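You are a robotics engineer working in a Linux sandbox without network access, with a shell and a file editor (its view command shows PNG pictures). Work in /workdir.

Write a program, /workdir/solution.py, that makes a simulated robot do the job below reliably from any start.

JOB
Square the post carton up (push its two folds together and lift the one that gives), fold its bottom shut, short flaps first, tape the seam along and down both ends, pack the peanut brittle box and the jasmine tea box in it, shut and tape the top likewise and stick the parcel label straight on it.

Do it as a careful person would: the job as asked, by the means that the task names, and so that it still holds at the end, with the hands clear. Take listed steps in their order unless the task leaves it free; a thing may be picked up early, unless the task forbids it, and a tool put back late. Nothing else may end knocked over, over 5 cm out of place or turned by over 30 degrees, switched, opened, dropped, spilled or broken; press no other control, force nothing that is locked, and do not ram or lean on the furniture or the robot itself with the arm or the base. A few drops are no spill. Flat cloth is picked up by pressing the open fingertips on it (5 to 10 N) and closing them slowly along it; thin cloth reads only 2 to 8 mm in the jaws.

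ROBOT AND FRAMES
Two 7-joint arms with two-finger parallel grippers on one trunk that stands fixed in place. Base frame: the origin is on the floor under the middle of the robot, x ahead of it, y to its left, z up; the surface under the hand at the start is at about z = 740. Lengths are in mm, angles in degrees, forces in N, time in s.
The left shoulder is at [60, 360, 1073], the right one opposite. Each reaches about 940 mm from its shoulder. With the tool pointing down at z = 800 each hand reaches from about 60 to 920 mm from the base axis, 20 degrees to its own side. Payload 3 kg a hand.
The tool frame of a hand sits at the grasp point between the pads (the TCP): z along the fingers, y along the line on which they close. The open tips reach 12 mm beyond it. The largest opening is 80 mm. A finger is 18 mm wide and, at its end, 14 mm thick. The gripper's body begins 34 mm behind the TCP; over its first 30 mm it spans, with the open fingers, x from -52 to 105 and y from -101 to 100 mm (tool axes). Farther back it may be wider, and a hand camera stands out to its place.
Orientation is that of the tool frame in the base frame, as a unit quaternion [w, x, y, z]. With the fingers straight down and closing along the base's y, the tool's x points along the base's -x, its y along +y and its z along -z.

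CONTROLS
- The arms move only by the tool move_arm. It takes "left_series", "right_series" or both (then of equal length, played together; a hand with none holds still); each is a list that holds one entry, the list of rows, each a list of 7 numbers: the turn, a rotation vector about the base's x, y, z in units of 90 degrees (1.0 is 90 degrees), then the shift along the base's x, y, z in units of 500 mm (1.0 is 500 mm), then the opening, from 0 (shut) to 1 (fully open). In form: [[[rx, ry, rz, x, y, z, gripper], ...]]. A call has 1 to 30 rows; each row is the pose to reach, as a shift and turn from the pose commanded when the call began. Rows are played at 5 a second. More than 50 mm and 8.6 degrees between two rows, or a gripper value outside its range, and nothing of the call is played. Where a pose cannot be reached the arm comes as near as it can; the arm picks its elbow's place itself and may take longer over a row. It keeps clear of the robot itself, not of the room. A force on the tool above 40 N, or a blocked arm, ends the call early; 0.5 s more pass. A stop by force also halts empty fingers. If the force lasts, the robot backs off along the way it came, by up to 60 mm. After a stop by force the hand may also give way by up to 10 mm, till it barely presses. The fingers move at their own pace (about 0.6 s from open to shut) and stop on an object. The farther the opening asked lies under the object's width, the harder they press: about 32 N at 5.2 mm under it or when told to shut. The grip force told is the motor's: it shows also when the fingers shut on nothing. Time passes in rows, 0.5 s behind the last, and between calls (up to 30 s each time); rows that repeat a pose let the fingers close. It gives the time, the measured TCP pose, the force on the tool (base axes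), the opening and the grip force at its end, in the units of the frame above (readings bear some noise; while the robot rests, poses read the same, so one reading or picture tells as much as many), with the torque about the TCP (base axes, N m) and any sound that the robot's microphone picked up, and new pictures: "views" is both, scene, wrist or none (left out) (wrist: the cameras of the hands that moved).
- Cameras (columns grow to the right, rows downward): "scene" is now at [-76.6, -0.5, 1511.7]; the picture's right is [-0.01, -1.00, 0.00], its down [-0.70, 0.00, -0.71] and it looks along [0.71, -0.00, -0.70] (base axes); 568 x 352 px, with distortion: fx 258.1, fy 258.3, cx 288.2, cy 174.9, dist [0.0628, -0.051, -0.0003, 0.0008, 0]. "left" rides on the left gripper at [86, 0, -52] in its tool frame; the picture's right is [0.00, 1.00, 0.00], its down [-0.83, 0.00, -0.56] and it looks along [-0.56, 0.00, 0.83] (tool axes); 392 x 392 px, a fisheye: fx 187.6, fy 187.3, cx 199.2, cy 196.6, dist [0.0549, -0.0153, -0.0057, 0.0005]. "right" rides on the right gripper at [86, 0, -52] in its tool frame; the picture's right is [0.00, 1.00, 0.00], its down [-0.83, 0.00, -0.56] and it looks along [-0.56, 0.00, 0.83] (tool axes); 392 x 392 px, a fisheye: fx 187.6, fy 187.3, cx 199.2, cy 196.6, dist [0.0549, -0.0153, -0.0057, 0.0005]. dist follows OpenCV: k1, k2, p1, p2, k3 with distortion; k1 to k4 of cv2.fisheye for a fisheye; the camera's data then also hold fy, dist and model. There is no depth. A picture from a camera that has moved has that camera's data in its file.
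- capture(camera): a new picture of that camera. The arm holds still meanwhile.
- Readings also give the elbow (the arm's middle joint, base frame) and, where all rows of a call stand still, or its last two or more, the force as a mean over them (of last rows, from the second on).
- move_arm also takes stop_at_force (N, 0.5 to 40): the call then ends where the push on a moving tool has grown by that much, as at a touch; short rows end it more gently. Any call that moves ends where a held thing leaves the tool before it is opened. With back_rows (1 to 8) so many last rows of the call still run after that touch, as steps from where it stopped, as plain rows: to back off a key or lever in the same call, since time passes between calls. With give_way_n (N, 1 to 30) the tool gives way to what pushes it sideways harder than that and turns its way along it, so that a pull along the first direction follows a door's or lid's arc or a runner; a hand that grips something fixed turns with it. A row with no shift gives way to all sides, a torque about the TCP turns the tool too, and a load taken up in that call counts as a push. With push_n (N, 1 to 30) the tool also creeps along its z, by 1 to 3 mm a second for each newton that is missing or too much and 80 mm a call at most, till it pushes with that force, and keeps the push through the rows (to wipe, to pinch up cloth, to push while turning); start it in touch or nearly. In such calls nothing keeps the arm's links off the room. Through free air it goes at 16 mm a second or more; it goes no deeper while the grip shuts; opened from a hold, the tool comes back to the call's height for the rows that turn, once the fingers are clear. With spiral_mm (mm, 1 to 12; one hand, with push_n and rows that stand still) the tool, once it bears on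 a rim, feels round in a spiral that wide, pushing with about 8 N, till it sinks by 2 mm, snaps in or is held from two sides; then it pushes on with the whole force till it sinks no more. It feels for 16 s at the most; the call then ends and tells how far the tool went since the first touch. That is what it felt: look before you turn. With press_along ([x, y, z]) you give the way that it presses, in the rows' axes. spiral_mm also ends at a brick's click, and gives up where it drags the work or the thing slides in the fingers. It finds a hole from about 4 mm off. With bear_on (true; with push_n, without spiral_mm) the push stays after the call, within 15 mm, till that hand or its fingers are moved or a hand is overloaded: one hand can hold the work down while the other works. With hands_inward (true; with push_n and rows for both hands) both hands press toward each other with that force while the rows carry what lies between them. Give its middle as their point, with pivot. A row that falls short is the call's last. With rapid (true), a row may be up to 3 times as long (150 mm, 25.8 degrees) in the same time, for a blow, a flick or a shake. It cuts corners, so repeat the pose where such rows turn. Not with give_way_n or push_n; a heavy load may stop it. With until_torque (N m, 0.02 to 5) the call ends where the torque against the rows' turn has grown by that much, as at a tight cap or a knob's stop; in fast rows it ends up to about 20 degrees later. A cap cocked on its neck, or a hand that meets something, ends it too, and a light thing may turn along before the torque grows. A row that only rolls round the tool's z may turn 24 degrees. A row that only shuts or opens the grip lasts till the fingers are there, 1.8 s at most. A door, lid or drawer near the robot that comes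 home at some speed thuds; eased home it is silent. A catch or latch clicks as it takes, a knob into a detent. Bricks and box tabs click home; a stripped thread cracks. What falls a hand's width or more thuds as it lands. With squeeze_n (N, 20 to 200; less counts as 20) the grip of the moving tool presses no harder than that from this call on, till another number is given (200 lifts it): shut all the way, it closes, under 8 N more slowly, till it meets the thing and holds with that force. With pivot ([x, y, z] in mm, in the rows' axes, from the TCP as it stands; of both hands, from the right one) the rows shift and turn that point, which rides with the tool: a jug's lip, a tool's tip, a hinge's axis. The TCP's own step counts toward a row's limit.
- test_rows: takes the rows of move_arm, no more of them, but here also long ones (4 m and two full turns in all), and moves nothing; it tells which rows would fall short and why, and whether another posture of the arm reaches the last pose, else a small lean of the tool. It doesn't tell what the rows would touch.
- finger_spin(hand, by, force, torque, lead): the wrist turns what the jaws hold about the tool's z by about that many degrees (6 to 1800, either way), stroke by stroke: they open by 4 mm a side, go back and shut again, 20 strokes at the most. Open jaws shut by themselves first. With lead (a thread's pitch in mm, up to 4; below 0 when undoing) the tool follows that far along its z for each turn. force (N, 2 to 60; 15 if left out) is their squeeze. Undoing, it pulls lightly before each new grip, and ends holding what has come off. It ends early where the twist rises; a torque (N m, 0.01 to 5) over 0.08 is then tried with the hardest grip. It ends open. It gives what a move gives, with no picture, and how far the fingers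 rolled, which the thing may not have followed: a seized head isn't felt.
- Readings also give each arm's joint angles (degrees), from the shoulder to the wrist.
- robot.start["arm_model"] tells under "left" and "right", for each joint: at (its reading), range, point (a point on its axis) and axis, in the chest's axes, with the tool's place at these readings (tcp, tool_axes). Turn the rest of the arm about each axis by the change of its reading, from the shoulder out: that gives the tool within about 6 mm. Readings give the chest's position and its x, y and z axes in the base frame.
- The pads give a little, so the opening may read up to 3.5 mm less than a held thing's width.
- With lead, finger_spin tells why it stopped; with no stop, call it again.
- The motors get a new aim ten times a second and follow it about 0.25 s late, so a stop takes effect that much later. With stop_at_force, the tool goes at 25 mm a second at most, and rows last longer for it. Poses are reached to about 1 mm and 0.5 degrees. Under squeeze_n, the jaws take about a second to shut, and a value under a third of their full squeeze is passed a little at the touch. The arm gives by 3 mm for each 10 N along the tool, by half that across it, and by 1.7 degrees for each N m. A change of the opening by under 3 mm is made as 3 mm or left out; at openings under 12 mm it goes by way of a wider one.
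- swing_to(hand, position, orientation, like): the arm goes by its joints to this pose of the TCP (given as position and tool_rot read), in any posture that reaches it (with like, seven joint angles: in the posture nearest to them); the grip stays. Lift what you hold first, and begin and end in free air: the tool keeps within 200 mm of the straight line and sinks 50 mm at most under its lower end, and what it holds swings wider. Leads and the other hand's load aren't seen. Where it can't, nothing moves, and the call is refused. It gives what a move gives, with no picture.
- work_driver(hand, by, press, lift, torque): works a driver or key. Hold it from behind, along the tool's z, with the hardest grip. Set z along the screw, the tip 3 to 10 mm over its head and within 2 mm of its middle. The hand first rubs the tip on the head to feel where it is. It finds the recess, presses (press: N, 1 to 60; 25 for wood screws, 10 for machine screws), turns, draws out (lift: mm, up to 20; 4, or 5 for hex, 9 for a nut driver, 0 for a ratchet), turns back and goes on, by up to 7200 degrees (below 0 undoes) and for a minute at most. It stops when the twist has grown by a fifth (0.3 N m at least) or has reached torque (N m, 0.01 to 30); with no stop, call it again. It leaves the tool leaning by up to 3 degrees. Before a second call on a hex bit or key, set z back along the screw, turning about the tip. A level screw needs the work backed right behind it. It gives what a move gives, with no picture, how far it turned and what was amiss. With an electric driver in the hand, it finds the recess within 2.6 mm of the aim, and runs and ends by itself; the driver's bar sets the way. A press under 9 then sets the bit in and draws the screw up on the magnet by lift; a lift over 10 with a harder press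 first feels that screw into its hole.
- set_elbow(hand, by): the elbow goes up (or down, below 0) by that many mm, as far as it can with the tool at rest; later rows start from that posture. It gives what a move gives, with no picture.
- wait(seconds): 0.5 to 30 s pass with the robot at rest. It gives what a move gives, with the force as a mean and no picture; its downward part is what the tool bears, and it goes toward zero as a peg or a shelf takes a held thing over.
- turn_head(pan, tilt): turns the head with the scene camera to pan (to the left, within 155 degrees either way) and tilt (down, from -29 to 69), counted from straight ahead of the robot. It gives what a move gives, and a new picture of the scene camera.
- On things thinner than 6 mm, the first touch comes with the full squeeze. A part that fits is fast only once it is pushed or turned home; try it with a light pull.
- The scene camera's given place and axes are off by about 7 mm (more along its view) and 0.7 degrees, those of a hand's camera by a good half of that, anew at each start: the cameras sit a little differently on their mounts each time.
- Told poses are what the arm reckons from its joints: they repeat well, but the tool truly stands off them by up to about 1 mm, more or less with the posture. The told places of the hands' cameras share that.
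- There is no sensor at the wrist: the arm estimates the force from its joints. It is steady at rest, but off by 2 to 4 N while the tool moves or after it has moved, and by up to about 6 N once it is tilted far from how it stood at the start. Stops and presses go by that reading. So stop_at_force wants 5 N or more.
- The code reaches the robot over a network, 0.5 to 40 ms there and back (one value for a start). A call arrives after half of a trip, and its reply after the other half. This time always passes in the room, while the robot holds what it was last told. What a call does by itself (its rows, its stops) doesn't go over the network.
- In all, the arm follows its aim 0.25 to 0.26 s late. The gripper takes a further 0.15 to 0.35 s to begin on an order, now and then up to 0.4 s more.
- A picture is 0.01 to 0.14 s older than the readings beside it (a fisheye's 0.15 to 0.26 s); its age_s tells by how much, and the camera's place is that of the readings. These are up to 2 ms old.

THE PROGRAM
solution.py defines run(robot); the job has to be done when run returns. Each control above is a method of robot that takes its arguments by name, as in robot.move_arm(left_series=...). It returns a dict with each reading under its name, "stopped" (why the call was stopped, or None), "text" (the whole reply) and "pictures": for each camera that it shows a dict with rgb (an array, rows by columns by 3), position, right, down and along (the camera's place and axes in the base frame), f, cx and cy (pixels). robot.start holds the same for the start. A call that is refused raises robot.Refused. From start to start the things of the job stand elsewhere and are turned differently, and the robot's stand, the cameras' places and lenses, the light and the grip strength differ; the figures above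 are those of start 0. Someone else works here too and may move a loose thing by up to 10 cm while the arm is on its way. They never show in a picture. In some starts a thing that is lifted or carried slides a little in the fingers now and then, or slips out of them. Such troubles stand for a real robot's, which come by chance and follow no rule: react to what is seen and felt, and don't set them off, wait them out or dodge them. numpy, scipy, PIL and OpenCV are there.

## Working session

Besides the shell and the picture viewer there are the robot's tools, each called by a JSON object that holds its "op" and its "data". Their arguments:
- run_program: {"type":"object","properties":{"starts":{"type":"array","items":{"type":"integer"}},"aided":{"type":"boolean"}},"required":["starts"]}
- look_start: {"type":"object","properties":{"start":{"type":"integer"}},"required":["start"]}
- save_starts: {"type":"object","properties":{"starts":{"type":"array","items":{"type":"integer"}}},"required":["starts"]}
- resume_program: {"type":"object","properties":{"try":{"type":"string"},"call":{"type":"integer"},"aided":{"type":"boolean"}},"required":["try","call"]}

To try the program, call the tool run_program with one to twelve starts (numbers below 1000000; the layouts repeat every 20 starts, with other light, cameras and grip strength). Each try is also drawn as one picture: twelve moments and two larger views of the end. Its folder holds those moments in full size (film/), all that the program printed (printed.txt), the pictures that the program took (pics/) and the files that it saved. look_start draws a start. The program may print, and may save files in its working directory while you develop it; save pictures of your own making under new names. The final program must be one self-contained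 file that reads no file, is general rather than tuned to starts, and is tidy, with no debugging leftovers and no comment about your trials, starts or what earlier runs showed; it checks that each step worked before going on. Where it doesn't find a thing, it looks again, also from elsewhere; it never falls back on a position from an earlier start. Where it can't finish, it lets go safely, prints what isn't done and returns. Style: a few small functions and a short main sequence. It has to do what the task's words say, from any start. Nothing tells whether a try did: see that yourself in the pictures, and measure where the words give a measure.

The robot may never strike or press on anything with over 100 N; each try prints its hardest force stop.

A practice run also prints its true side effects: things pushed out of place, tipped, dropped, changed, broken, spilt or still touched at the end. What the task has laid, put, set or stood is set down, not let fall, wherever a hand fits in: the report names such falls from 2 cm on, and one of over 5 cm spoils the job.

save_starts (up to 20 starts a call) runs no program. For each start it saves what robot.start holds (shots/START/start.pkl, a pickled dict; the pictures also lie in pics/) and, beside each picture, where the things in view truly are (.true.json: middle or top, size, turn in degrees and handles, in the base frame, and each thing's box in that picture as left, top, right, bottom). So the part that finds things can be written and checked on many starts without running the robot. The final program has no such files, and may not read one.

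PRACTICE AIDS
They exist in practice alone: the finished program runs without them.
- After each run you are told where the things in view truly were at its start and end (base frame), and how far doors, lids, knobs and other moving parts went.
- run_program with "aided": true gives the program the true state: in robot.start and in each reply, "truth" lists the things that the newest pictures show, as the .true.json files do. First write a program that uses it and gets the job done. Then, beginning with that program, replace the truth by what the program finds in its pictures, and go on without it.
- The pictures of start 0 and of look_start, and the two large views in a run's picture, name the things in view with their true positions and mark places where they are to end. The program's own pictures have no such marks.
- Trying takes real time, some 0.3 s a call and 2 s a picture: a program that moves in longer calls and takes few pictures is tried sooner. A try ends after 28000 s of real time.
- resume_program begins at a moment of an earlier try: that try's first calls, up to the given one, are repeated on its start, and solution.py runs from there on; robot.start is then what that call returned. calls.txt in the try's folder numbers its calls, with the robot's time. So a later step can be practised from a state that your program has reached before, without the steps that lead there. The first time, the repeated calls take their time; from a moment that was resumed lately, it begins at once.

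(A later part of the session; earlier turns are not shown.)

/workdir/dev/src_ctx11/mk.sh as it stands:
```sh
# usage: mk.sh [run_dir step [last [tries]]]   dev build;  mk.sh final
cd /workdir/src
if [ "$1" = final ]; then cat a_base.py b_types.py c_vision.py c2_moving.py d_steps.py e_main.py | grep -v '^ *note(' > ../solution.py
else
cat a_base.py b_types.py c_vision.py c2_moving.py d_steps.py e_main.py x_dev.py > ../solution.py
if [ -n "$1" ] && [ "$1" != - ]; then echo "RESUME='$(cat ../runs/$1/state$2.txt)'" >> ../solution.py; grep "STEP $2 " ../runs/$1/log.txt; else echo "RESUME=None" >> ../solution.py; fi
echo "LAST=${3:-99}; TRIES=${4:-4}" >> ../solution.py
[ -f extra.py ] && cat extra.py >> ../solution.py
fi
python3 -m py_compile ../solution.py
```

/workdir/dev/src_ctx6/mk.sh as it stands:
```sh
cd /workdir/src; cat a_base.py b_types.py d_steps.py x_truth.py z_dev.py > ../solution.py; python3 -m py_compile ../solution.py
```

```bash
cd /workdir/src; cat c_vision.py; cat x_dev.py mk.sh; cat ../dev/farx.sh; cat /tmp/tell.py
```

```text
# ---------------------------------------------------------------- shapes
# A shape is an array of blocks; a block is a corner and the three edges that leave it.

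CORNERS = np.array([(1, *corner) for corner in product((0, 1), repeat=3)], float)
EDGES = np.array([(1, *np.roll((t, *ends), k)) for k in range(3) for ends in product((0, 1), repeat=2)
                  for t in np.linspace(0.03, 0.97, 16)])


def block(middle, size, yaw=0):
    edges = (turn(Z, yaw) * size).T
    return np.array([[middle - edges.sum(axis=0) / 2, *edges]])


def placed(shape, x, y, yaw):
    shape = shape @ turn(Z, yaw).T
    shape[:, 0] += x, y, TABLE
    return shape


def tube(skew, upper=(0, 0, 0, 0), lower=(0, 0, 0, 0)):
    """The carton about its middle, with its walls along z. Its flaps are folded in by these angles."""
    slant = heading(skew)[0]
    walls = ((X, Y, slant * WIDTH / 2), (X, -Y, -slant * WIDTH / 2),
             (slant, np.cross(Z, slant), -X * LENGTH / 2), (slant, np.cross(slant, Z), X * LENGTH / 2))
    blocks = []
    for k, (way, outward, middle) in enumerate(walls):
        span, height = (LENGTH, DEPTH) if k < 2 else (WIDTH, DEPTH - 2 * SHORT_DROP)
        blocks.append([middle - way * span / 2 - Z * height / 2, way * span, outward * BOARD, Z * height])
        for up, angle in (Z, upper[k]), (-Z, lower[k]):
            face, width = outward * cos(angle) + up * sin(angle), span - 2 * BOARD
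            corner = middle + (outward - face) * BOARD / 2 + up * height / 2 - way * width / 2
            blocks.append([corner, way * width, face * BOARD, (up * cos(angle) - outward * sin(angle)) * FLAP])
    return np.array(blocks)


def lying_shape(x, y, yaw, skew):
    """The carton on a long wall; with little skew it is flat."""
    shape = tube(skew) @ np.array([-Y, Z, -X])
    shape[:, 0, 2] += WIDTH / 2 * sin(skew) + BOARD
    return placed(shape, x, y, yaw)


def standing_shape(hinge, x, y, yaw, skew, *flaps):
    shape = tube(skew, flaps, [0 if hinge > TABLE + DEPTH + 20 else 90] * 4)
    shape[:, 0, 2] += hinge - TABLE - DEPTH / 2
    return placed(shape, x, y, yaw)


def on_end_shape(x, y, yaw, *flaps):
    """The carton on a short wall, its open end toward the robot."""
    shape = tube(90, flaps, [90] * 4) @ np.array([Z, Y, -X])
    shape[:, 0, 2] += LENGTH / 2 + BOARD
    return placed(shape, x, y, yaw)


Kind = namedtuple("Kind", "size blocks colour yaws")
PEANUT, TEA, GUN, LABEL = "peanut brittle box", "jasmine tea box", "tape gun", "parcel label"
KINDS = {
    PEANUT: Kind((110, 52, 36), block(Z * 18, (110, 52, 36)), "yellow", range(0, 180, 10)),
    TEA: Kind((80, 50, 40), block(Z * 20, (80, 50, 40)), "green", range(0, 180, 10)),
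    GUN: Kind((306, 124, 58), np.vstack([block(vec(-89, -17, 29), (128, 22, 30))] + [
        block(vec(34, 10, 47), (102, 27.3, 20), yaw) for yaw in range(0, 180, 30)]), "gun", range(-90, 91, 10)),
    LABEL: Kind((114, 76, 75), block(Z * 75, (114, 76, 0.2)), "white", range(-60, 61, 10)),
}


# ---------------------------------------------------------------- finding shapes in pictures

def project(picture, points):
    x, y, z = np.moveaxis((points - picture["position"]) @ picture["axes"].T, -1, 0)
    k = picture["dist"]
    if picture["model"] == "fisheye":
        radius = np.hypot(x, y) + 1e-9
        angle = np.arctan2(radius, z)
        scale = np.polyval([*k[::-1], 1], np.minimum(angle, 1.4) ** 2) * angle / radius
    else:
        scale = np.polyval([k[4], k[1], k[0], 1], np.minimum((x ** 2 + y ** 2) / z ** 2, 2)) / z
    return np.float32(x * scale * picture["f"] + picture["cx"]), np.float32(y * scale * picture["fy"] + picture["cy"])


def colours_at(picture, points):
    return cv2.remap(np.float32(picture["rgb"]), *project(picture, points), cv2.INTER_LINEAR)


def grid(xs, ys, z=TABLE):
    return np.stack(np.meshgrid(xs, ys, [z]), -1)[:, :, 0]


def remounted(picture, error):
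    """The picture with its camera shifted along and turned about its own axes."""
    axes = Rotation.from_rotvec(-np.radians(error[3:])).as_matrix() @ picture["axes"]
    return dict(picture, position=picture["position"] + error[:3] @ picture["axes"], axes=axes)


def table_grey(picture):
    """The commonest hue on the table is that of its grey top; warm hues, like the card's, count less."""
    rgb = cv2.blur(colours_at(picture, grid(np.arange(520, 760, 4), np.arange(-750, 350, 4))), (3, 3)).reshape(-1, 3)
    rgb = rgb[rgb.min(axis=1) > 40]
    hues = np.log(rgb[:, ::2] / rgb[:, 1:2])
    grey = max(hues[::50], key=lambda hue: np.sum(norm(hues - hue, axis=1) < 0.05) * np.exp(2 * (hue[1] - hue[0])))
    return np.median(rgb[norm(hues - grey, axis=1) < 0.05], axis=0)


def coloured(rgb, colour):
    """Marks the pixels of a colour; the table's grey is 1."""
    r, g, b = np.moveaxis(rgb + 0.02, -1, 0)
    warmth = (r - b) / (r + b)
    hue = (g - b) / np.maximum(r - b, 0.01)                 # glare leaves it as it is
    return {"card": (warmth > 0.14) & (g > 0.55 * r) & (r > 0.08), "gun": (warmth > 0.15) & (g < 0.71 * r) & (r > 0.15),
            "yellow": (warmth > 0.12) & (hue > 0.6) & (r > 0.5), "green": (g > 1.12 * r) & (g > 1.1 * b),
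            "white": (b > np.clip(0.8 * b.max(), 1.1, 1.3)) & (abs(warmth) < 0.2)}[colour]


def square(reach, pitch):
    return np.ones([int(reach / pitch) * 2 + 1] * 2)


class Plan:
    """The part of a picture round a shape, laid out on a level plane, with the pixels of one colour marked."""

    def __init__(self, picture, shape, colour, margin, pitch):
        corners = (CORNERS @ shape).reshape(-1, 3)
        self.picture, self.pitch, self.origin = picture, pitch, Z * corners[:, 2].mean()
        seen = self.pixels(corners) * pitch
        low, high = seen.min(axis=0) - margin, seen.max(axis=0) + margin
        self.origin[:2] = low
        xs, ys = (np.arange(start, stop, pitch) for start, stop in zip(low, high))
        self.rgb = colours_at(picture, grid(xs, ys, self.origin[2]))
        self.mask = self.marked(colour)
        if colour != "card":                    # fills the print in
            self.mask = cv2.morphologyEx(self.mask, cv2.MORPH_CLOSE, square(7, pitch))
        if colour == "yellow" and corners[:, 2].min() < TABLE + 1:      # in glare or shade it looks like card
            self.mask |= cv2.dilate(self.mask, square(18, pitch)) & self.marked("card")

    def marked(self, colour):
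        return cv2.medianBlur(np.uint8(coloured(self.rgb, colour)), 3)

    def pixels(self, points):
        eye = self.picture["position"]
        rays = points - eye
        on_plane = eye + rays * (self.origin[2] - eye[2]) / np.minimum(rays[..., 2:], -20)
        return (on_plane - self.origin)[..., :2] / self.pitch

    def cover(self, shape):
        image = np.zeros_like(self.mask)
        for corners in self.pixels(CORNERS @ shape):
            cv2.fillConvexPoly(image, cv2.convexHull(np.int32(corners * 16)), 1, shift=4)
        return image

    def mismatch(self, shape):
        """The area in which a shape and the marked pixels differ."""
        return np.sum(self.cover(shape) != self.mask) * self.pitch ** 2

    def depth(self, mask):
        """How far each pixel lies inside a mask, in mm."""
        inside, outside = (np.minimum(cv2.distanceTransform(m, cv2.DIST_L2, 5), 500) for m in (mask, 1 - mask))
        return cv2.GaussianBlur(inside - outside, (0, 0), 1) * self.pitch

    def sample(self, image, points):
        return map_coordinates(image, self.pixels(points).T[::-1], output=float, order=1, mode="nearest")

    def outline(self, shape):
        """Which points of a shape's edges make its outline, less those that the left hand may hide."""
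        points = (EDGES @ shape).reshape(-1, 3)
        long_enough = np.repeat(norm(shape[:, 1:], axis=2) > 10, len(EDGES) // 3)
        in_sight = norm(points - self.picture["left hand"], axis=1) > 100
        cover = cv2.morphologyEx(self.cover(shape), cv2.MORPH_CLOSE, square(5, self.pitch))
        return long_enough & in_sight & (self.sample(self.depth(cover), points) < 1.6 * self.pitch)


def search(plan, shape, guess, yaws):
    """The values (x, y, yaw, ...) at which a shape matches the marked pixels best."""
    best = -1, guess
    for yaw in yaws:
        cover = plan.cover(shape(*guess[:2], yaw, *guess[3:]))
        x, y, w, h = cv2.boundingRect(cv2.dilate(cover, np.ones((9, 9))))
        scores = cv2.matchTemplate(np.float32(plan.mask), np.float32(cover[y:y + h, x:x + w]), cv2.TM_CCOEFF_NORMED)
        _, score, _, (u, v) = cv2.minMaxLoc(scores)
        if score > best[0]:
            best = score, vec(guess[0] + (u - x) * plan.pitch, guess[1] + (v - y) * plan.pitch, yaw, *guess[3:])
    return best[1]


def fit(plans, shape_in, guess, spread):
    """Fits a shape's outline to the marked pixels. Returns its values and the share of the outline that agrees."""
    depths = [plan.depth(plan.mask) for plan in plans]
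    guess, spread = np.r_[guess, 0], np.r_[spread, 0.5]         # the last value is the margin that blur adds
    values = guess

    def misses(values):
        return np.concatenate([plan.sample(depth, (EDGES @ shape_in(plan, values[:-1])).reshape(-1, 3)[outline])
                               for plan, depth, outline in zip(plans, depths, outlines)]) - values[-1]

    for reach in vec(8, 4, 2, 1.5) * plans[0].pitch:
        outlines = [plan.outline(shape_in(plan, values[:-1])) for plan in plans]
        values = least_squares(lambda v: np.r_[np.tanh(misses(v) / reach) * reach, 3 * (v - guess) / spread],
                               values, x_scale=spread, ftol=1e-4, max_nfev=25).x
    return values[:-1], np.mean(abs(misses(values)) < 2 * reach)


def locate(picture, shape, colour, guess, spread, reach, yaws):
    """Looks for a shape within reach of a guess. Returns its values and the share of its outline that agrees."""
    pitch = np.clip(norm(picture["position"] - (*guess[:2], TABLE)) / picture["f"] * 0.65, 1, 3)
    for margin in reach, 50:
        guess = search(Plan(picture, shape(*guess), colour, margin, 3.5), shape, guess, yaws)
        plan = Plan(picture, shape(*guess), colour, 70, pitch)
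        for k in np.flatnonzero(spread[3:] >= 10) + 3:       # folds that may stand at any angle
            angles = guess[k] + np.arange(-90, 91, 10)
            guess = min((np.r_[guess[:k], angle, guess[k + 1:]] for angle in angles if -70 < angle < 100),
                        key=lambda values: plan.mismatch(shape(*values)) + 15 * abs(values[k] - guess[k]))
    return fit([plan], lambda _, values: shape(*values), guess, spread)


def calibrate(pictures, flat, spread):
    """Fits a camera's mount to its pictures of the flat carton. Returns the mount, the carton and the agreement."""
    def as_seen(plan, values):
        told, true = plan.picture, remounted(plan.picture, values[4:])
        shape = lying_shape(*values[:4])
        shape[:, 0] -= true["position"]
        shape = shape @ true["axes"].T @ told["axes"]
        shape[:, 0] += told["position"]
        return shape

    pitch = 1.25 if pictures[0]["model"] == "fisheye" else 3
    plans = [Plan(picture, lying_shape(*flat), "card", 60, pitch) for picture in pictures]
    values, share = fit(plans, as_seen, np.r_[flat, np.zeros(6)], spread)
    return values[4:], values[:4], share


def edge_across(picture, xs, ys, levels):
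    """The line (slope, x at y = 0) across the table on which the brightness rises most clearly between two levels."""
    def rises(slope):
        points = grid(xs, ys)
        points[..., 0] += (points[..., 1] - ys.mean()) * slope
        blue = np.clip(colours_at(picture, points)[..., 2], *levels)
        return (blue[:, 4:] - blue[:, :-4]).mean(axis=0)

    slope = max(np.arange(-0.45, 0.46, 0.015), key=lambda slope: rises(slope).max())
    return vec(slope, xs[rises(slope).argmax() + 2] - ys.mean() * slope)


# ================================================================ development harness
import pickle, base64, traceback, time
np.set_printoptions(precision=1, suppress=True, linewidth=200)
NC=[0]; TRUTH={}; G={}; _print=print
def log(*a): _print('#%d'%NC[0],*a,file=open('log.txt','a'))
def print(*a): log(*a); _print('#%d'%NC[0],*[str(x)[:170] for x in a])
class Spy:
    def __init__(s,r):
        s.r=r; s.start=r.start; s.Refused=r.Refused
        for t in r.start.get('truth') or []: TRUTH[t['name']]=t
    def __getattr__(s,n):
        def f(**k):
            NC[0]+=1; r=getattr(s.r,n)(**k)
            for t in r.get('truth') or []: TRUTH[t['name']]=dict(t,call=NC[0])
            if 'left_joint angles' in r:
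                I=lambda k:[int(x) for x in r[k]]
                open('joints.txt','a').write('%d %s L %s %s F%s w%.1f R %s %s F%s w%.1f %s %s\n'%(NC[0],n,I('left_joint angles'),I('left_position'),I('left_wrist_force'),r['left_grip_width'],I('right_joint angles'),I('right_position'),I('right_wrist_force'),r['right_grip_width'],(r.get('stopped') or '')[:60],[v for k,v in r.items() if 'sound' in k] or ''))
            return r
        return f
def fresh(): return {n:t for n,t in TRUTH.items() if t.get('call',0)>=NC[0]}
def note(tag,*a):
    arms=G['arms']
    if tag in('gun','goods'):
        h='right' if tag=='gun' else 'left'; arms.picture(h); g=fresh().get('red tape gun' if tag=='gun' else a[0]); p,R=arms.measured(h)
        log(tag,g and ((vec(*g['centre'])-p)@R,g.get('tilt')),arms.width(h),arms.state[h+'_gripper_force'])
    elif not a:
        arms.picture('left'); g=fresh().get(LABEL,{}); log(tag,arms.pose['left'][0],[g.get(k) for k in('centre','yaw','tilt','foot_top_z','size')],arms.state['left_wrist_force'],arms.width('left'))
    else: log(tag,*a)
_locate,_calibrate,_persist=locate,calibrate,persist
def locate(picture,shape,colour,guess,*a):
    v,q=_locate(picture,shape,colour,guess,*a); T=fresh(); t=''
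    n={'yellow':PEANUT,'green':TEA,'gun':'red tape gun','white':LABEL}.get(colour)
    if n in T: t=vec(*T[n]['centre'][:2],T[n]['yaw'])
    if not n:
        t=[T[k].get('top',T[k].get('centre'))[:2]+[T[k].get('yaw')] for k in('post carton inside','post carton') if k in T][:1]
        t+=[round(x['now']) for k,x in sorted(T.items()) if k.endswith(('bottom' if len(v)==8 and shape.args[0]>900 else 'top')+' flap') and len(v)>4]
    log('  see',colour,picture['model'][:4],v,'%.2f'%q,t); return v,q
def calibrate(*a):
    r=_calibrate(*a); log('  cal',r[0],r[1],'%.2f'%r[2]); return r
def run(robot):
    arms=G['arms']=Arms(Spy(robot)); eyes=Eyes(arms); first=0
    if RESUME:
        first,state,pose,NC[0]=pickle.loads(base64.b64decode(RESUME)); eyes.__dict__.update(state); arms.pose=pose
        eyes.gun_home=eyes.gun_home and Thing(*eyes.gun_home)
        for k in 'things','box':
            v=getattr(eyes,k); setattr(eyes,k,{n:Thing(*t) for n,t in v.items()} if k=='things' else v and Carton(*v))
    for k,(name,step) in enumerate(job(arms,eyes)):
        if k<first: continue
        if k>LAST: break
        st={n:v for n,v in eyes.__dict__.items() if n!='arms'}; st['things']={n:tuple(t) for n,t in st['things'].items()}; st['box']=st['box'] and tuple(st['box']); st['gun_home']=st['gun_home'] and tuple(st['gun_home'])
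        open('state%d.txt'%k,'w').write(base64.b64encode(pickle.dumps((k,st,arms.pose,NC[0]))).decode()); log('STEP',k,name)
        try:
            if not _persist(arms,step,TRIES): print('NOT DONE',name); return
        except Exception as e:
            print('NOT DONE',name,repr(e)); log(traceback.format_exc()); return
    print('DONE',arms.state['time_s'])
# usage: mk.sh [run_dir step [last [tries]]]   dev build;  mk.sh final
cd /workdir/src
body() { cat a_base.py; for f in b_types.py c_vision.py c2_moving.py d_steps.py e_main.py; do echo; echo; cat $f; done; }
squeeze() { python3 -c "import sys,re; sys.stdout.write(re.sub(r'\n{4,}', '\n\n\n', sys.stdin.read()))"; }
if [ "$1" = final ]; then body | grep -v '^ *note(' | squeeze > ../solution.py
else
body > ../solution.py; cat x_dev.py >> ../solution.py
if [ -n "$1" ] && [ "$1" != - ]; then echo "RESUME='$(cat ../runs/$1/state$2.txt)'" >> ../solution.py; grep "STEP $2 " ../runs/$1/log.txt; else echo "RESUME=None" >> ../solution.py; fi
echo "LAST=${3:-99}; TRIES=${4:-4}" >> ../solution.py
[ -f extra.py ] && cat extra.py >> ../solution.py
fi
python3 -m py_compile ../solution.py
# farx.sh 'python lines for the far wall'
cat /tmp/tell.py > /workdir/src/extra.py
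cat >> /workdir/src/extra.py <<EOF
def job(arms,eyes):
    def shot(t):
        s=arms.state; print(t,arms.width('right'),(vec(*s['right_wrist_force'])@turn(Z,eyes.box.yaw)),s['right_moment'][1])
    def exp():
        arms.pose={'left':(*arms.measured('left'),40),'right':(*arms.measured('right'),0)}
        box=eyes.box=Carton(vec(${BOX:-560.4,-233.6},0),${YAW:-5.4},BOTTOM_UP,90,(90,)*4); gun_at=partial(gun_pose,box,${SAG:-2.1})
        def roll(path, step, hold=1, **o):
            arms.move(right=[gun_at(*point) for point in path], step=step, swivel=o.pop('swivel',2), hold=hold, **o); shot(path[-1])
        $1
        arms.go(right=[gun_at(135,-5,-100),gun_at(138,60,-100)],step=15)
        arms.go(right=shifted(gun_at(60,50,-100),-box.across*160),step=25)
        lay_gun_down(arms, eyes, Thing(vec(500,-606,0),-6.4,0), 980)
        arms.rise('right',1050)
        picture=eyes.view("right", (box.at(130, 0, 200), tool(-Z, -box.across), 80))
        def redness(z,*offsets):
            r,g,b=colours_at(picture,np.array([[box.at(END+2,o+y,-z-k) for k in range(0,9,2)] for o in offsets for y in range(-10,11,2)])).mean(axis=(0,1)); return r*r/g/b
        print('tail',[round(float(redness(z,0)/redness(z,-48,48)),2) for z in range(4,70,8)])
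    for k in range(5): yield 'a',None
    yield 'exp',exp
EOF
cd /workdir/src; sh mk.sh ${RUN:-103_start29} 5 99 1; rm extra.py
def tell(arms,tag,cams=('right',)):
    for c in cams: arms.picture(c)
    T={n:t for n,t in TRUTH.items() if t.get('call',0)>NC[0]-len(cams)}
    c=T.get('post carton inside'); g=T.get('red tape gun'); p,R=arms.measured('right')
    print(tag,c and (c['top'],c['yaw']),g and ((vec(*g['centre'])-p)@R,g.get('yaw'),g.get('tilt')),[round(t['now']) for n,t in sorted(T.items()) if n.endswith('flap') and t['centre'][2]>830],arms.width('right'),arms.state['right_wrist_force'],arms.state['left_wrist_force'])
```

```bash
cd /workdir; sh dev/farx.sh 'roll([(115, -52, -100)], step=3, hold=3); roll([(109, -52, -100)], step=3, hold=3); tell(arms,"a"); roll([(103, -52, -100)], step=3, hold=3); tell(arms,"b"); roll([(106, -30, -100)], step=4); roll([(115, -4, -100)], step=4)'; grep -n "^183\|^18[0-9] " runs/103_start29/joints.txt | cut -c1-220; sed -n '/STEP 5/,/STEP 6/p' runs/103_start29/log.txt | cut -c1-200 | head -50
```

```text
#110 STEP 5 shut and tape the bottom
148:180 move_arm L [97, 47, -45, 95, -28, 33, 96] [492, -240, 932] F[0, 0, 22] w40.6 R [-30, 5, -2, 140, 0, 34, -26] [464, -619, 898] F[-1, -1, -4] w21.8  
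149:182 move_arm L [97, 47, -45, 95, -28, 33, 96] [492, -240, 932] F[-1, 0, 21] w40.6 R [-33, 25, 11, 96, 70, 112, 45] [638, -387, 1143] F[-2, 0, -5] w21.8  
150:184 move_arm L [97, 47, -45, 95, -28, 33, 96] [492, -241, 932] F[-1, 1, 21] w40.6 R [-19, 35, 16, 95, 74, 91, 40] [700, -220, 1041] F[0, 1, -2] w21.8  
151:185 move_arm L [97, 47, -45, 95, -28, 33, 96] [492, -241, 932] F[-1, 1, 21] w40.6 R [-20, 32, 16, 100, 74, 91, 37] [678, -222, 1042] F[4, 1, -3] w22.2  
152:186 move_arm L [97, 47, -45, 95, -28, 33, 96] [491, -241, 932] F[-1, 1, 21] w40.6 R [-24, 17, 17, 113, 77, 94, 26] [619, -227, 1103] F[2, 0, 5] w22.2  
153:187 move_arm L [97, 47, -45, 95, -28, 33, 96] [491, -241, 932] F[-1, 1, 21] w40.6 R [-25, 11, 16, 122, 77, 96, 16] [578, -231, 1097] F[0, 0, 4] w22.2  
154:188 move_arm L [128, 18, -71, 128, -53, 35, 108] [419, -106, 1011] F[0, 0, -1] w40.6 R [-25, 11, 16, 122, 77, 96, 17] [578, -231, 1098] F[-1, 0, 5] w22.2  
155:189 move_arm L [128, 18, -71, 128, -53, 35, 108] [419, -105, 1012] F[0, 1, -1] w80.0 R [-25, 11, 16, 122, 77, 96, 17] [578, -231, 1098] F[-1, 0, 5] w22.2  
#110 STEP 5 shut and tape the bottom
#112   see card fish [ 563.6 -238.4    9.6   82.3    1.1   -1.2   -0.5    0.1] 0.99 [[555.0, -241.0, 10.0], 0, 0, 0, 0]
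#119   see card fish [ 561.1 -236.9    8.9   86.8    0.1   -1.2   66.6    0.5] 0.98 [[558.0, -238.0, 9.0], 0, -2, 47, 0]
#126   see card fish [ 559.8 -235.9    7.8   87.    -1.1   -1.7   65.4   49.8] 0.93 [[557.0, -237.0, 8.0], -2, -1, 47, 47]
#133   see card fish [ 560.5 -235.9    7.4   87.4   -1.4   -2.    69.2   49.6] 0.93 [[558.0, -237.0, 8.0], -2, -1, 65, 47]
#140   see card fish [ 558.6 -236.7    7.5   87.3   -1.4   -1.6   71.4   67. ] 0.93 [[557.0, -237.0, 8.0], -1, -1, 65, 65]
#142   see card fish [ 559.2 -236.6    7.4   87.4   -1.4   -1.6   70.    67.1] 0.94 [[557.0, -237.0, 8.0], -1, -1, 65, 65]
#155   see card fish [ 563.3 -234.1    5.8   87.5   42.7   -1.    89.6   97.2] 0.91 [[561.0, -234.0, 6.0], 44, -1, 84, 89]
#162   see card fish [ 560.4 -232.9    5.7   89.3   37.6   43.1   92.7   96.7] 0.87 [[561.0, -233.0, 6.0], 38, 43, 87, 86]
#170   see card fish [ 560.4 -233.6    5.4   89.9   88.2   89.6   90.    87.4] 0.93 [[562.0, -234.0, 6.0], 90, 90, 90, 90]
#174   see gun fish [ 499.  -606.1   -6.9] 0.91 [ 499. -605.   -7.]
#181 gun (array([-34. ,  17.2,  -0.4]), 1) 21.8 20.8
#183 sag 40.74074074074074 2.1934442703565393
#203 gun (array([-33.7,  18.2,   1.4]), 90) 21.8 21.0
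#215   see card fish [ 566.  -232.5    6.6   89.8   87.5   90.    88.7   85.8] 0.83 [[567.0, -233.0, 7.0], 90, 90, 90, 90]
#218 taped -1 2.452118
#218 taped -1 1.5023279
#221 taped 1 1.9712436
#221 taped 1 0.9962153
#221 Backing off: the tape has not taken
#226   see card fish [ 566.3 -232.5    6.4   90.1   85.9   89.    87.    84.5] 0.83 [[567.0, -233.0, 7.0], 90, 90, 90, 90]
#234   see card fish [ 566.2 -232.2    6.1   90.4   88.7   90.    90.    88.8] 0.78 [[567.0, -233.0, 7.0], 90, 90, 90, 90]
#238   see gun fish [ 500.4 -605.9   -6. ] 0.90 [ 501. -606.   -6.]
#245 gun (array([-32.5,  17.2,   0.4]), 0) 21.8 21.1
#247 sag 42.30769230769231 1.8952716740949622
#266 gun (array([-33.5,  17. ,   1.5]), 90) 22.2 20.5
#268 Backing off: stopped in row 8 (right hand): the held thing left the tool; the commanded pose is now the measured one
#279   see card fish [ 570.7 -232.1    7.4   89.9   86.5   89.6   87.9   87.4] 0.84 [[572.0, -232.0, 8.0], 90, 90, 90, 90]
#287   see card fish [ 573.1 -232.5    7.7   91.7   89.1   90.    90.    89.3] 0.83 [[572.0, -232.0, 8.0], 90, 90, 90, 90]
#291   see gun fish [ 480.1 -612.7  -12. ] 0.93 [ 480. -612.  -12.]
#298 gun (array([-32.3,  16.9,  -0.6]), 0) 21.8 21.2
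#300 sag 40.93023255813954 1.666627080398636
#319 gun (array([-32.6,  17.1,   1.4]), 90) 21.8 20.9
#331   see card fish [ 580.9 -231.1    8.5   93.4   72.7   52.9   90.8   89. ] 0.75 [[578.0, -232.0, 9.0], 90, 90, 90, 90]
#334 taped -1 2.5161784
#334 taped -1 1.4046397
#337 taped 1 1.9328625
#337 taped 1 1.0102985
#337 Backing off: the tape has not taken
#342   see card fish [ 581.5 -230.8    8.5   94.3   73.6   50.9   90.7   88.5] 0.77 [[578.0, -232.0, 9.0], 90, 90, 90, 90]
#350   see card fish [ 586.1 -230.6    8.9   97.3   88.2   67.1   90.    91.8] 0.84 [[578.0, -232.0, 9.0], 90, 90, 90, 90]
#354   see gun fish [ 500.3 -605.9   -6.8] 0.91 [ 500. -605.   -6.]
#361 gun (array([-33.1,  17.5,   0.6]), 1) 21.8 20.7
#363 sag 42.10526315789474 2.5595463226984947
#383 gun (array([-28.1,  33.3,   8.7]), 106) 33.9 21.0
#395   see card fish [ 578.6 -233.1    8.9   90.1   72.5   70.6   89.6   90.3] 0.72 [[579.0, -233.0, 9.0], 90, 90, 90, 90]
#398 taped -1 2.5009036
#398 taped -1 1.4141209
#401 taped 1 1.8834536
#401 taped 1 1.0193241
```

{"op": "resume_program", "data": {"try": "103_start29", "call": 183, "aided": true}}

```text
start 29: the program ran to its end; ended at 374 s after 19 calls; force stops 4, the hardest at 47 N; side effects: pc carton front bottom is still touched; pc carton back bottom is still touched; picture: runs/108_start29/film.png
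truly, at the start (base frame, mm): post carton middle [569.0, -109.0, 742.0], turned -100.0 degrees; peanut brittle box middle [418.0, 150.0, 758.0], turned 177.0 degrees; post carton inside top [525.0, -101.0, 818.0], turned -100.0 degrees; jasmine tea box middle [503.0, 292.0, 760.0], turned -157.0 degrees; parcel label middle [584.0, 135.0, 815.0], turned -94.0 degrees; post carton back top flap middle [630.0, -273.0, 751.0], turned to 0.0 degrees (shut 90.0, open 0.0); post carton back wall middle [542.0, -257.0, 751.0], turned to 178.0 degrees (shut 90.0, open 0.0); post carton back bottom flap middle [455.0, -241.0, 751.0], turned to 0.0 degrees (shut 90.0, open 0.0); post carton front top flap middle [656.0, -125.0, 742.0], turned to 0.0 degrees (shut 90.0, open 0.0); leaflet middle [824.0, -150.0, 873.0], turned -92.0 degrees; post carton left top flap middle [659.0, -90.0, 748.0], turned to 0.0 degrees (shut 90.0, open 0.0); post carton left wall middle [575.0, -75.0, 748.0], turned to 2.0 degrees (shut 90.0, open 0.0); red tape gun middle [499.0, -435.0, 769.0], turned -6.0 degrees; post carton front bottom flap middle [482.0, -93.0, 742.0], turned to 0.0 degrees (shut 90.0, open 0.0); post carton left bottom flap middle [492.0, -59.0, 748.0], turned to 0.0 degrees (shut 90.0, open 0.0); label feeder middle [610.0, 133.0, 777.0], turned -94.0 degrees
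truly, at the end (base frame, mm): post carton middle [554.0, -269.0, 866.0], turned 8.0 degrees; peanut brittle box middle [418.0, 150.0, 758.0], turned 177.0 degrees; post carton inside top [544.0, -192.0, 910.0], turned 8.0 degrees; jasmine tea box middle [503.0, 292.0, 760.0], turned -157.0 degrees; parcel label middle [584.0, 135.0, 815.0], turned -94.0 degrees; post carton left bottom flap middle [474.0, -203.0, 912.0], turned to 89.6 degrees (shut 90.0, open 0.0); post carton front bottom flap middle [549.0, -230.0, 918.0], turned to 87.8 degrees (shut 90.0, open 0.0); post carton left wall middle [436.0, -207.0, 865.0], turned to 87.4 degrees (shut 90.0, open 0.0); post carton back bottom flap middle [545.0, -150.0, 929.0], turned to 68.6 degrees (shut 90.0, open 0.0); post carton right bottom flap middle [620.0, -180.0, 912.0], turned to 89.5 degrees (shut 90.0, open 0.0); post carton back wall middle [540.0, -115.0, 864.0], turned to 92.6 degrees (shut 90.0, open 0.0); post carton left top flap middle [437.0, -208.0, 780.0], turned to 1.1 degrees (shut 90.0, open 0.0); post carton right wall middle [658.0, -177.0, 865.0], turned to 87.4 degrees (shut 90.0, open 0.0); post carton right top flap middle [659.0, -178.0, 780.0], turned to -0.6 degrees (shut 90.0, open 0.0); leaflet middle [824.0, -150.0, 873.0], turned -92.0 degrees; red tape gun middle [495.0, -605.0, 769.0], turned -6.0 degrees
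truly, parts that move: post carton back top flap turns from 90 (shut) to 0 (open) degrees: 0 at the start, 0 to 0 on the way, 0 at the end; post carton back wall turns from 90 (shut) to 0 (open) degrees: 178 at the start, 90.1 to 178 on the way, 92.6 at the end; post carton back bottom flap turns from 90 (shut) to 0 (open) degrees: 0 at the start, 0 to 90.3 on the way, 68.6 at the end; post carton front top flap turns from 90 (shut) to 0 (open) degrees: 0 at the start, -14.1 to 1.1 on the way, -12.3 at the end; post carton left top flap turns from 90 (shut) to 0 (open) degrees: 0 at the start, 0 to 1.1 on the way, 1.1 at the end; post carton left wall turns from 90 (shut) to 0 (open) degrees: 2 at the start, 2 to 89.9 on the way, 87.4 at the end; post carton front bottom flap turns from 90 (shut) to 0 (open) degrees: 0 at the start, 0 to 90.3 on the way, 87.8 at the end; post carton left bottom flap turns from 90 (shut) to 0 (open) degrees: 0 at the start, 0 to 90 on the way, 89.6 at the end
#112 (115, -52, -100) 24.2 [ 1.6 -1.6  5.6] 0.13
#113 (109, -52, -100) 25.0 [ 0.2 -1.7  6.4] 0.18
#114 a ([559.0, -208.0, 909.0], 6.0) (array([-27.9,  12.7,  -4.9]), -75.0, 78) [89, 90, 90] 25.0 [0.4, -1.7, 6.4] [-1.2, 1.0, 4.9]
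#115 (103, -52, -100) 25.4 [-0.2 -1.7  6.3] 0.16
#116 b ([558.0, -204.0, 909.0], 6.0) (array([-28.1,  12.1,  -5.1]), -78.0, 76) [90, 90, 90] 25.4 [0.0, -1.7, 6.3] [-2.2, 0.9, 3.3]
#117 (106, -30, -100) 27.7 [2.2 0.1 5.7] 0.12
#118 (115, -4, -100) 27.3 [ 0.6 -2.6 -3.1] 0.22
#129 tail [1.93, 1.91, 1.9, 1.89, 1.9, 1.89, 1.87, 1.92, 1.87]
#129 DONE 374.3
```

```bash
cd /workdir; sh dev/farx.sh 'arms.go(right=[gun_at(138, 60, -100), gun_at(138, -52, -100)], step=20); roll([(115, -52, -100)], step=3, hold=3); roll([(109, -52, -100)], step=3, hold=3); tell(arms,"a"); roll([(103, -52, -100)], step=3, hold=3); tell(arms,"b"); roll([(106, -30, -100)], step=4); roll([(115, -4, -100)], step=4)'
```

```text
#110 STEP 5 shut and tape the bottom
```

{"op": "resume_program", "data": {"try": "103_start29", "call": 183, "aided": true}}

```text
start 29: the program ran to its end; ended at 371 s after 19 calls; force stops 0; side effects: pc carton back bottom is still touched; pc carton front bottom is still touched; picture: runs/109_start29/film.png
truly, at the start (base frame, mm): post carton middle [569.0, -109.0, 742.0], turned -100.0 degrees; peanut brittle box middle [418.0, 150.0, 758.0], turned 177.0 degrees; post carton inside top [525.0, -101.0, 818.0], turned -100.0 degrees; jasmine tea box middle [503.0, 292.0, 760.0], turned -157.0 degrees; parcel label middle [584.0, 135.0, 815.0], turned -94.0 degrees; post carton back top flap middle [630.0, -273.0, 751.0], turned to 0.0 degrees (shut 90.0, open 0.0); post carton back wall middle [542.0, -257.0, 751.0], turned to 178.0 degrees (shut 90.0, open 0.0); post carton back bottom flap middle [455.0, -241.0, 751.0], turned to 0.0 degrees (shut 90.0, open 0.0); post carton front top flap middle [656.0, -125.0, 742.0], turned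 to 0.0 degrees (shut 90.0, open 0.0); leaflet middle [824.0, -150.0, 873.0], turned -92.0 degrees; post carton left top flap middle [659.0, -90.0, 748.0], turned to 0.0 degrees (shut 90.0, open 0.0); post carton left wall middle [575.0, -75.0, 748.0], turned to 2.0 degrees (shut 90.0, open 0.0); red tape gun middle [499.0, -435.0, 769.0], turned -6.0 degrees; post carton front bottom flap middle [482.0, -93.0, 742.0], turned to 0.0 degrees (shut 90.0, open 0.0); post carton left bottom flap middle [492.0, -59.0, 748.0], turned to 0.0 degrees (shut 90.0, open 0.0); label feeder middle [610.0, 133.0, 777.0], turned -94.0 degrees
truly, at the end (base frame, mm): post carton middle [569.0, -310.0, 866.0], turned 6.0 degrees; peanut brittle box middle [418.0, 150.0, 758.0], turned 177.0 degrees; post carton inside top [562.0, -234.0, 911.0], turned 6.0 degrees; jasmine tea box middle [503.0, 292.0, 760.0], turned -157.0 degrees; parcel label middle [584.0, 135.0, 815.0], turned -94.0 degrees; post carton left bottom flap middle [488.0, -241.0, 913.0], turned to 90.0 degrees (shut 90.0, open 0.0); post carton left wall middle [450.0, -245.0, 866.0], turned to 89.9 degrees (shut 90.0, open 0.0); post carton front bottom flap middle [565.0, -272.0, 917.0], turned to 90.3 degrees (shut 90.0, open 0.0); post carton back bottom flap middle [558.0, -195.0, 917.0], turned to 90.3 degrees (shut 90.0, open 0.0); post carton back wall middle [554.0, -157.0, 866.0], turned to 90.1 degrees (shut 90.0, open 0.0); post carton right bottom flap middle [635.0, -226.0, 913.0], turned to 90.0 degrees (shut 90.0, open 0.0); post carton left top flap middle [450.0, -245.0, 781.0], turned to 0.0 degrees (shut 90.0, open 0.0); post carton right wall middle [673.0, -223.0, 866.0], turned to 89.9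 degrees (shut 90.0, open 0.0); post carton right top flap middle [673.0, -223.0, 782.0], turned to 0.0 degrees (shut 90.0, open 0.0); leaflet middle [824.0, -150.0, 873.0], turned -92.0 degrees; red tape gun middle [504.0, -607.0, 769.0], turned -7.0 degrees
truly, parts that move: post carton back top flap turns from 90 (shut) to 0 (open) degrees: 0 at the start, 0 to 0 on the way, 0 at the end; post carton back wall turns from 90 (shut) to 0 (open) degrees: 178 at the start, 90.1 to 178 on the way, 90.1 at the end; post carton back bottom flap turns from 90 (shut) to 0 (open) degrees: 0 at the start, 0 to 90.3 on the way, 90.3 at the end; post carton front top flap turns from 90 (shut) to 0 (open) degrees: 0 at the start, 0 to 1.1 on the way, 1.1 at the end; post carton left top flap turns from 90 (shut) to 0 (open) degrees: 0 at the start, 0 to 0 on the way, 0 at the end; post carton left wall turns from 90 (shut) to 0 (open) degrees: 2 at the start, 2 to 89.9 on the way, 89.9 at the end; post carton front bottom flap turns from 90 (shut) to 0 (open) degrees: 0 at the start, 0 to 90.3 on the way, 90.3 at the end; post carton left bottom flap turns from 90 (shut) to 0 (open) degrees: 0 at the start, 0 to 90 on the way, 90 at the end
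#112 (115, -52, -100) 22.6 [ 5.3 -0.3 -3.9] -0.37
#113 (109, -52, -100) 23.0 [ 6.  -0.5 -2.3] -0.5
#114 a ([562.0, -234.0, 911.0], 6.0) (array([-32.9,  19.4,   1.2]), 4.0, 90) [90, 90, 90] 23.0 [6.0, 0.1, -2.3] [-1.5, 1.0, 21.9]
#115 (103, -52, -100) 24.2 [ 8.8  0.5 -4.2] -0.49
#116 b ([562.0, -234.0, 911.0], 6.0) (array([-32.7,  21.1,   0.1]), 3.0, 89) [90, 90, 90] 24.2 [8.7, 1.3, -4.2] [-1.6, 1.1, 21.9]
#117 (106, -30, -100) 23.8 [ 2.4  0.4 -4.9] -0.1
#118 (115, -4, -100) 22.6 [ 1.2 -0.3 -6.2] -0.22
#129 tail [0.99, 1.01, 1.02, 1.01, 1.0, 1.01, 1.0, 1.01, 1.02]
#129 DONE 371.3
```

```bash
cd /workdir/runs; ls -d *start112* *start145* *start29*; ls 100_start112 2>/dev/null | head; sed -n 180,186p 103_start29/calls.txt | cut -c1-400
```

```text
073_start29
077_start29
078_start29
079_start29
082_start29
084_start29
085_start29
086_start29
087_start29
088_start29
089_start29
100_start112
101_start112
103_start145
103_start29
107_start29
108_start29
109_start29
calls.txt
film
film.png
pics
printed.txt
solution.py
180 324.9 s move_arm
181 324.9 s capture
182 331.2 s move_arm
183 331.2 s capture
184 334.7 s move_arm
185 337.4 s move_arm
186 344.0 s move_arm
```

```bash
cd /workdir/runs; ls 101_start112; sed -n '/STEP 5/,/STEP 6/p' 101_start112/log.txt | cut -c1-160 | tail -14; grep -n "w2[1-9]\.[0-9]  \?$" 101_start112/joints.txt | cut -c1-200 | sed -n 1,24p
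```

```text
calls.txt
film
film.png
joints.txt
log.txt
pics
printed.txt
solution.py
state0.txt
state1.txt
state2.txt
state3.txt
state4.txt
state5.txt
#131   see card fish [ 595.4 -241.1    3.5   87.5    0.8   -1.9   69.2   69.7] 1.00 [[591.0, -241.0, 4.0], 0, -2, 64, 66]
#144   see card fish [ 587.9 -239.1    2.9   87.4   42.4   -0.1   97.6   93.5] 1.00 [[584.0, -237.0, 3.0], 43, -1, 84, 89]
#151   see card fish [ 585.5 -238.8    2.5   89.4   37.    42.9   97.4   95.6] 0.95 [[584.0, -238.0, 3.0], 38, 44, 87, 86]
#159   see card fish [ 586.  -240.     2.5   89.6   88.    88.9   90.    86.5] 0.73 [[585.0, -239.0, 3.0], 90, 90, 90, 90]
#163   see gun fish [ 685.5 -542.4   22.4] 0.91 
#170 gun (array([-30.5,  17.8,   0.3]), 0) 22.0 20.0
#172 sag 35.62753036437247 0.8344143025181835
#192 gun (array([-31.6,  15.8,   1.4]), 90) 22.8 20.6
#204   see card fish [ 590.9 -237.7    3.3   90.    88.4   89.    89.1   83.9] 0.82 [[590.0, -237.0, 4.0], 90, 90, 90, 90]
#207 taped -1 2.155323
#207 taped -1 1.8226709
#210 taped 1 2.4511614
#210 taped 1 1.5126436
#210 DONE 429.2
137:166 move_arm L [94, 48, -45, 94, -29, 29, 93] [516, -243, 933] F[0, 0, 20] w39.9 R [-18, 41, 0, 105, 1, 32, -42] [661, -570, 769] F[0, 0, 1] w22.0  
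138:168 move_arm L [94, 48, -45, 94, -29, 29, 93] [516, -243, 933] F[0, 0, 21] w39.9 R [-18, 36, 0, 106, 1, 36, -42] [661, -571, 809] F[0, 0, -4] w22.0  
139:169 move_arm L [94, 48, -45, 94, -29, 29, 93] [516, -243, 933] F[0, 0, 21] w39.9 R [-18, 27, -1, 107, 0, 45, -42] [660, -571, 899] F[1, 1, -3] w22.0  
140:171 move_arm L [94, 48, -45, 94, -29, 29, 93] [516, -243, 933] F[0, 0, 21] w39.9 R [-26, 26, 2, 94, 74, 112, 46] [655, -397, 1143] F[-1, 0, -4] w22.0  
141:173 move_arm L [94, 48, -45, 94, -29, 29, 93] [516, -243, 933] F[0, 0, 22] w39.9 R [-14, 38, 8, 90, 78, 93, 41] [726, -234, 1042] F[-1, -1, -4] w22.0  
142:174 move_arm L [94, 48, -45, 94, -29, 29, 93] [516, -243, 933] F[0, 0, 21] w39.9 R [-15, 34, 8, 96, 78, 93, 38] [704, -235, 1042] F[2, 0, -4] w22.4  
143:175 move_arm L [94, 48, -45, 94, -29, 29, 93] [516, -243, 933] F[0, 0, 20] w39.9 R [-17, 19, 9, 109, 79, 95, 28] [645, -237, 1102] F[-1, -1, 3] w22.0  
144:176 move_arm L [94, 48, -45, 94, -29, 29, 93] [516, -243, 933] F[0, -1, 20] w39.9 R [-18, 14, 9, 118, 79, 96, 18] [604, -239, 1097] F[0, 0, 4] w22.0  
145:177 move_arm L [123, 21, -71, 127, -52, 28, 104] [450, -104, 1011] F[0, -1, 0] w40.3 R [-18, 14, 9, 118, 79, 96, 18] [604, -239, 1097] F[0, 0, 4] w22.0  
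146:178 move_arm L [123, 21, -71, 127, -52, 28, 104] [450, -104, 1011] F[0, 0, 0] w80.2 R [-18, 14, 9, 118, 79, 96, 18] [604, -239, 1097] F[0, 0, 4] w22.0  
147:179 swing_to L [50, 21, -16, 107, 69, 42, -101] [589, -87, 1003] F[-2, -1, 0] w80.2 R [-18, 14, 9, 118, 79, 96, 18] [604, -239, 1097] F[0, 0, 5] w22.0  
148:180 move_arm L [51, 36, -11, 94, 72, 37, -99] [593, -177, 943] F[0, -1, 1] w80.2 R [-18, 14, 9, 118, 79, 96, 18] [604, -239, 1097] F[0, 0, 4] w22.0  
149:181 move_arm L [50, 36, -10, 94, 74, 36, -101] [592, -177, 933] F[-2, -3, 9] w80.2 R [-18, 14, 9, 118, 79, 96, 18] [604, -239, 1097] F[0, 0, 4] w22.0  
150:182 move_arm L [50, 37, -10, 93, 74, 36, -101] [594, -176, 933] F[0, -3, 21] w80.2 R [-18, 14, 9, 118, 79, 96, 18] [604, -239, 1097] F[0, 0, 3] w22.0  
151:183 move_arm L [50, 37, -10, 93, 74, 36, -101] [594, -176, 933] F[0, -3, 22] w80.2 R [-21, -4, 6, 145, 76, 100, -5] [459, -245, 1074] F[-1, -2, 4] w22.4  
152:184 move_arm L [50, 37, -10, 93, 74, 36, -101] [594, -176, 933] F[0, -3, 22] w80.2 R [-22, -16, 2, 160, 72, 102, -15] [368, -249, 1065] F[-1, -1, 0] w22.4  
153:185 move_arm L [50, 37, -10, 93, 74, 36, -101] [595, -176, 933] F[-1, -3, 22] w80.2 R [-23, -16, 0, 169, 66, 100, -46] [307, -252, 1012] F[-2, 0, -2] w22.0  
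154:186 move_arm L [50, 37, -10, 93, 74, 36, -101] [594, -176, 933] F[-1, -3, 22] w80.2 R [-22, 0, -1, 168, 64, 95, -76] [291, -252, 947] F[-11, -1, -3] w22.0  
155:187 move_arm L [50, 37, -10, 93, 74, 36, -101] [594, -176, 933] F[-1, -3, 22] w80.2 R [-22, 0, -1, 168, 64, 95, -76] [291, -252, 947] F[-11, -1, -3] w22.0  
156:188 move_arm L [50, 37, -10, 93, 74, 36, -101] [594, -176, 933] F[-1, -4, 22] w80.2 R [-21, 5, -1, 164, 66, 94, -68] [306, -251, 929] F[-9, 0, -2] w22.4  
157:189 move_arm L [50, 37, -9, 93, 74, 36, -101] [595, -177, 933] F[0, -5, 22] w80.2 R [-19, -5, 1, 156, 72, 99, -9] [387, -249, 1018] F[-2, 0, -4] w22.8  
158:190 move_arm L [50, 37, -9, 93, 74, 36, -101] [595, -177, 933] F[0, -5, 22] w80.2 R [-20, -10, 0, 161, 70, 99, -10] [354, -250, 1017] F[-1, 0, -2] w22.8  
159:191 move_arm L [50, 37, -9, 93, 74, 36, -101] [595, -177, 933] F[-1, -5, 22] w80.2 R [-28, 0, -9, 142, 55, 112, 5] [398, -389, 1059] F[-3, 0, -5] w22.8  
160:193 move_arm L [50, 37, -9, 93, 74, 36, -101] [595, -177, 933] F[-2, -3, 22] w80.2 R [-18, 20, -1, 104, 0, 54, -42] [661, -570, 980] F[0, 1, -3] w22.0  
```

```bash
cd /workdir; BOX=586,-240 YAW=2.5 SAG=0.8 RUN=101_start112 sh dev/farx.sh 'arms.go(right=[gun_at(138, 60, -100), gun_at(138, -52, -100)], step=20); shot("free"); roll([(121, -52, -100)], step=3, hold=1); roll([(115, -52, -100)], step=3, hold=3); tell(arms,"a"); roll([(115, -40, -100)], step=4); roll([(115, -25, -100)], step=4); roll([(115, -4, -100)], step=4)'
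```

```text
#99 STEP 5 shut and tape the bottom
```

{"op": "resume_program", "data": {"try": "101_start112", "call": 172, "aided": true}}

```text
start 112: the program ran to its end; ended at 361 s after 18 calls; force stops 0; side effects: pc carton back bottom is still touched; pc carton front bottom is still touched; picture: runs/110_start112/film.png
truly, at the start (base frame, mm): post carton middle [607.0, -178.0, 742.0], turned -95.0 degrees; peanut brittle box middle [595.0, 42.0, 758.0], turned 167.0 degrees; post carton inside top [563.0, -174.0, 818.0], turned -95.0 degrees; jasmine tea box middle [639.0, 143.0, 760.0], turned 43.0 degrees; parcel label middle [785.0, 123.0, 815.0], turned -80.0 degrees; post carton back bottom flap middle [506.0, -319.0, 751.0], turned to 0.0 degrees (shut 90.0, open 0.0); post carton back wall middle [594.0, -327.0, 751.0], turned to 178.0 degrees (shut 90.0, open 0.0); label feeder middle [811.0, 128.0, 777.0], turned -80.0 degrees; post carton back top flap middle [683.0, -335.0, 751.0], turned to 0.0 degrees (shut 90.0, open 0.0); post carton front bottom flap middle [519.0, -170.0, 742.0], turned to 0.0 degrees (shut 90.0, open 0.0); post carton left bottom flap middle [526.0, -135.0, 748.0], turned to 0.0 degrees (shut 90.0, open 0.0); post carton left wall middle [610.0, -143.0, 748.0], turned to 2.0 degrees (shut 90.0, open 0.0); post carton front top flap middle [696.0, -186.0, 742.0], turned to 0.0 degrees (shut 90.0, open 0.0); red tape gun middle [682.0, -541.0, 769.0], turned 23.0 degrees; post carton left top flap middle [695.0, -150.0, 748.0], turned to 0.0 degrees (shut 90.0, open 0.0)
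truly, at the end (base frame, mm): post carton middle [588.0, -316.0, 866.0], turned 3.0 degrees; peanut brittle box middle [595.0, 42.0, 758.0], turned 167.0 degrees; post carton inside top [585.0, -239.0, 911.0], turned 3.0 degrees; jasmine tea box middle [639.0, 143.0, 760.0], turned 43.0 degrees; parcel label middle [785.0, 123.0, 815.0], turned -80.0 degrees; post carton left bottom flap middle [511.0, -242.0, 913.0], turned to 90.0 degrees (shut 90.0, open 0.0); post carton left wall middle [473.0, -244.0, 866.0], turned to 89.9 degrees (shut 90.0, open 0.0); post carton front bottom flap middle [586.0, -278.0, 917.0], turned to 90.3 degrees (shut 90.0, open 0.0); post carton back bottom flap middle [583.0, -200.0, 917.0], turned to 90.3 degrees (shut 90.0, open 0.0); post carton back wall middle [581.0, -162.0, 866.0], turned to 90.1 degrees (shut 90.0, open 0.0); post carton right bottom flap middle [658.0, -236.0, 913.0], turned to 90.0 degrees (shut 90.0, open 0.0); post carton left top flap middle [473.0, -244.0, 781.0], turned to 0.0 degrees (shut 90.0, open 0.0); post carton front top flap middle [588.0, -315.0, 778.0], turned to 1.4 degrees (shut 90.0, open 0.0); post carton back top flap middle [582.0, -162.0, 778.0], turned to 0.3 degrees (shut 90.0, open 0.0); post carton right wall middle [697.0, -234.0, 866.0], turned to 89.9 degrees (shut 90.0, open 0.0); post carton right top flap middle [697.0, -234.0, 782.0], turned to 0.0 degrees (shut 90.0, open 0.0)
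truly, parts that move: post carton back bottom flap turns from 90 (shut) to 0 (open) degrees: 0 at the start, -2.1 to 90.3 on the way, 90.3 at the end; post carton back wall turns from 90 (shut) to 0 (open) degrees: 178 at the start, 47.2 to 178 on the way, 90.1 at the end; post carton back top flap turns from 90 (shut) to 0 (open) degrees: 0 at the start, -0.9 to 2.4 on the way, 0.3 at the end; post carton front bottom flap turns from 90 (shut) to 0 (open) degrees: 0 at the start, -1.5 to 90.3 on the way, 90.3 at the end; post carton left bottom flap turns from 90 (shut) to 0 (open) degrees: 0 at the start, 0 to 119.7 on the way, 90 at the end; post carton left wall turns from 90 (shut) to 0 (open) degrees: 2 at the start, 2 to 132.8 on the way, 89.9 at the end; post carton front top flap turns from 90 (shut) to 0 (open) degrees: 0 at the start, 0 to 2.5 on the way, 1.4 at the end; post carton left top flap turns from 90 (shut) to 0 (open) degrees: 0 at the start, 0 to 0 on the way, 0 at the end
#100 free 22.0 [-1.2 -0.7 -3.8] 0.22
#101 (121, -52, -100) 22.0 [ 0.5 -0.6 -4.4] -0.26
#102 (115, -52, -100) 22.4 [ 3.5  0.2 -3.7] -0.49
#103 a ([585.0, -239.0, 911.0], 3.0) (array([-30.7,  18.3,   1.5]), 1.0, 90) [90, 90, 90, 90] 22.4 [3.5, 0.4, -3.7] [0.6, -0.4, 21.5]
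#104 (115, -40, -100) 22.4 [ 1.1 -0.  -5.7] -0.49
#105 (115, -25, -100) 22.4 [ 2.  -0.1 -6.3] -0.47
#106 (115, -4, -100) 22.4 [ 1.3 -0.1 -5. ] -0.25
#117 tail [1.47, 1.44, 1.49, 1.52, 1.58, 1.55, 1.37, 1.13, 1.04]
#117 DONE 360.9
```

```bash
cd /workdir; sh dev/farx.sh 'arms.go(right=[gun_at(138, 60, -100), gun_at(138, -52, -100)], step=20); shot("free"); roll([(111, -52, -100)], step=40, hold=3); tell(arms,"a"); roll([(113, -40, -100)], step=4); roll([(115, -25, -100)], step=4); roll([(115, -4, -100)], step=4)'
```

```text
#110 STEP 5 shut and tape the bottom
```

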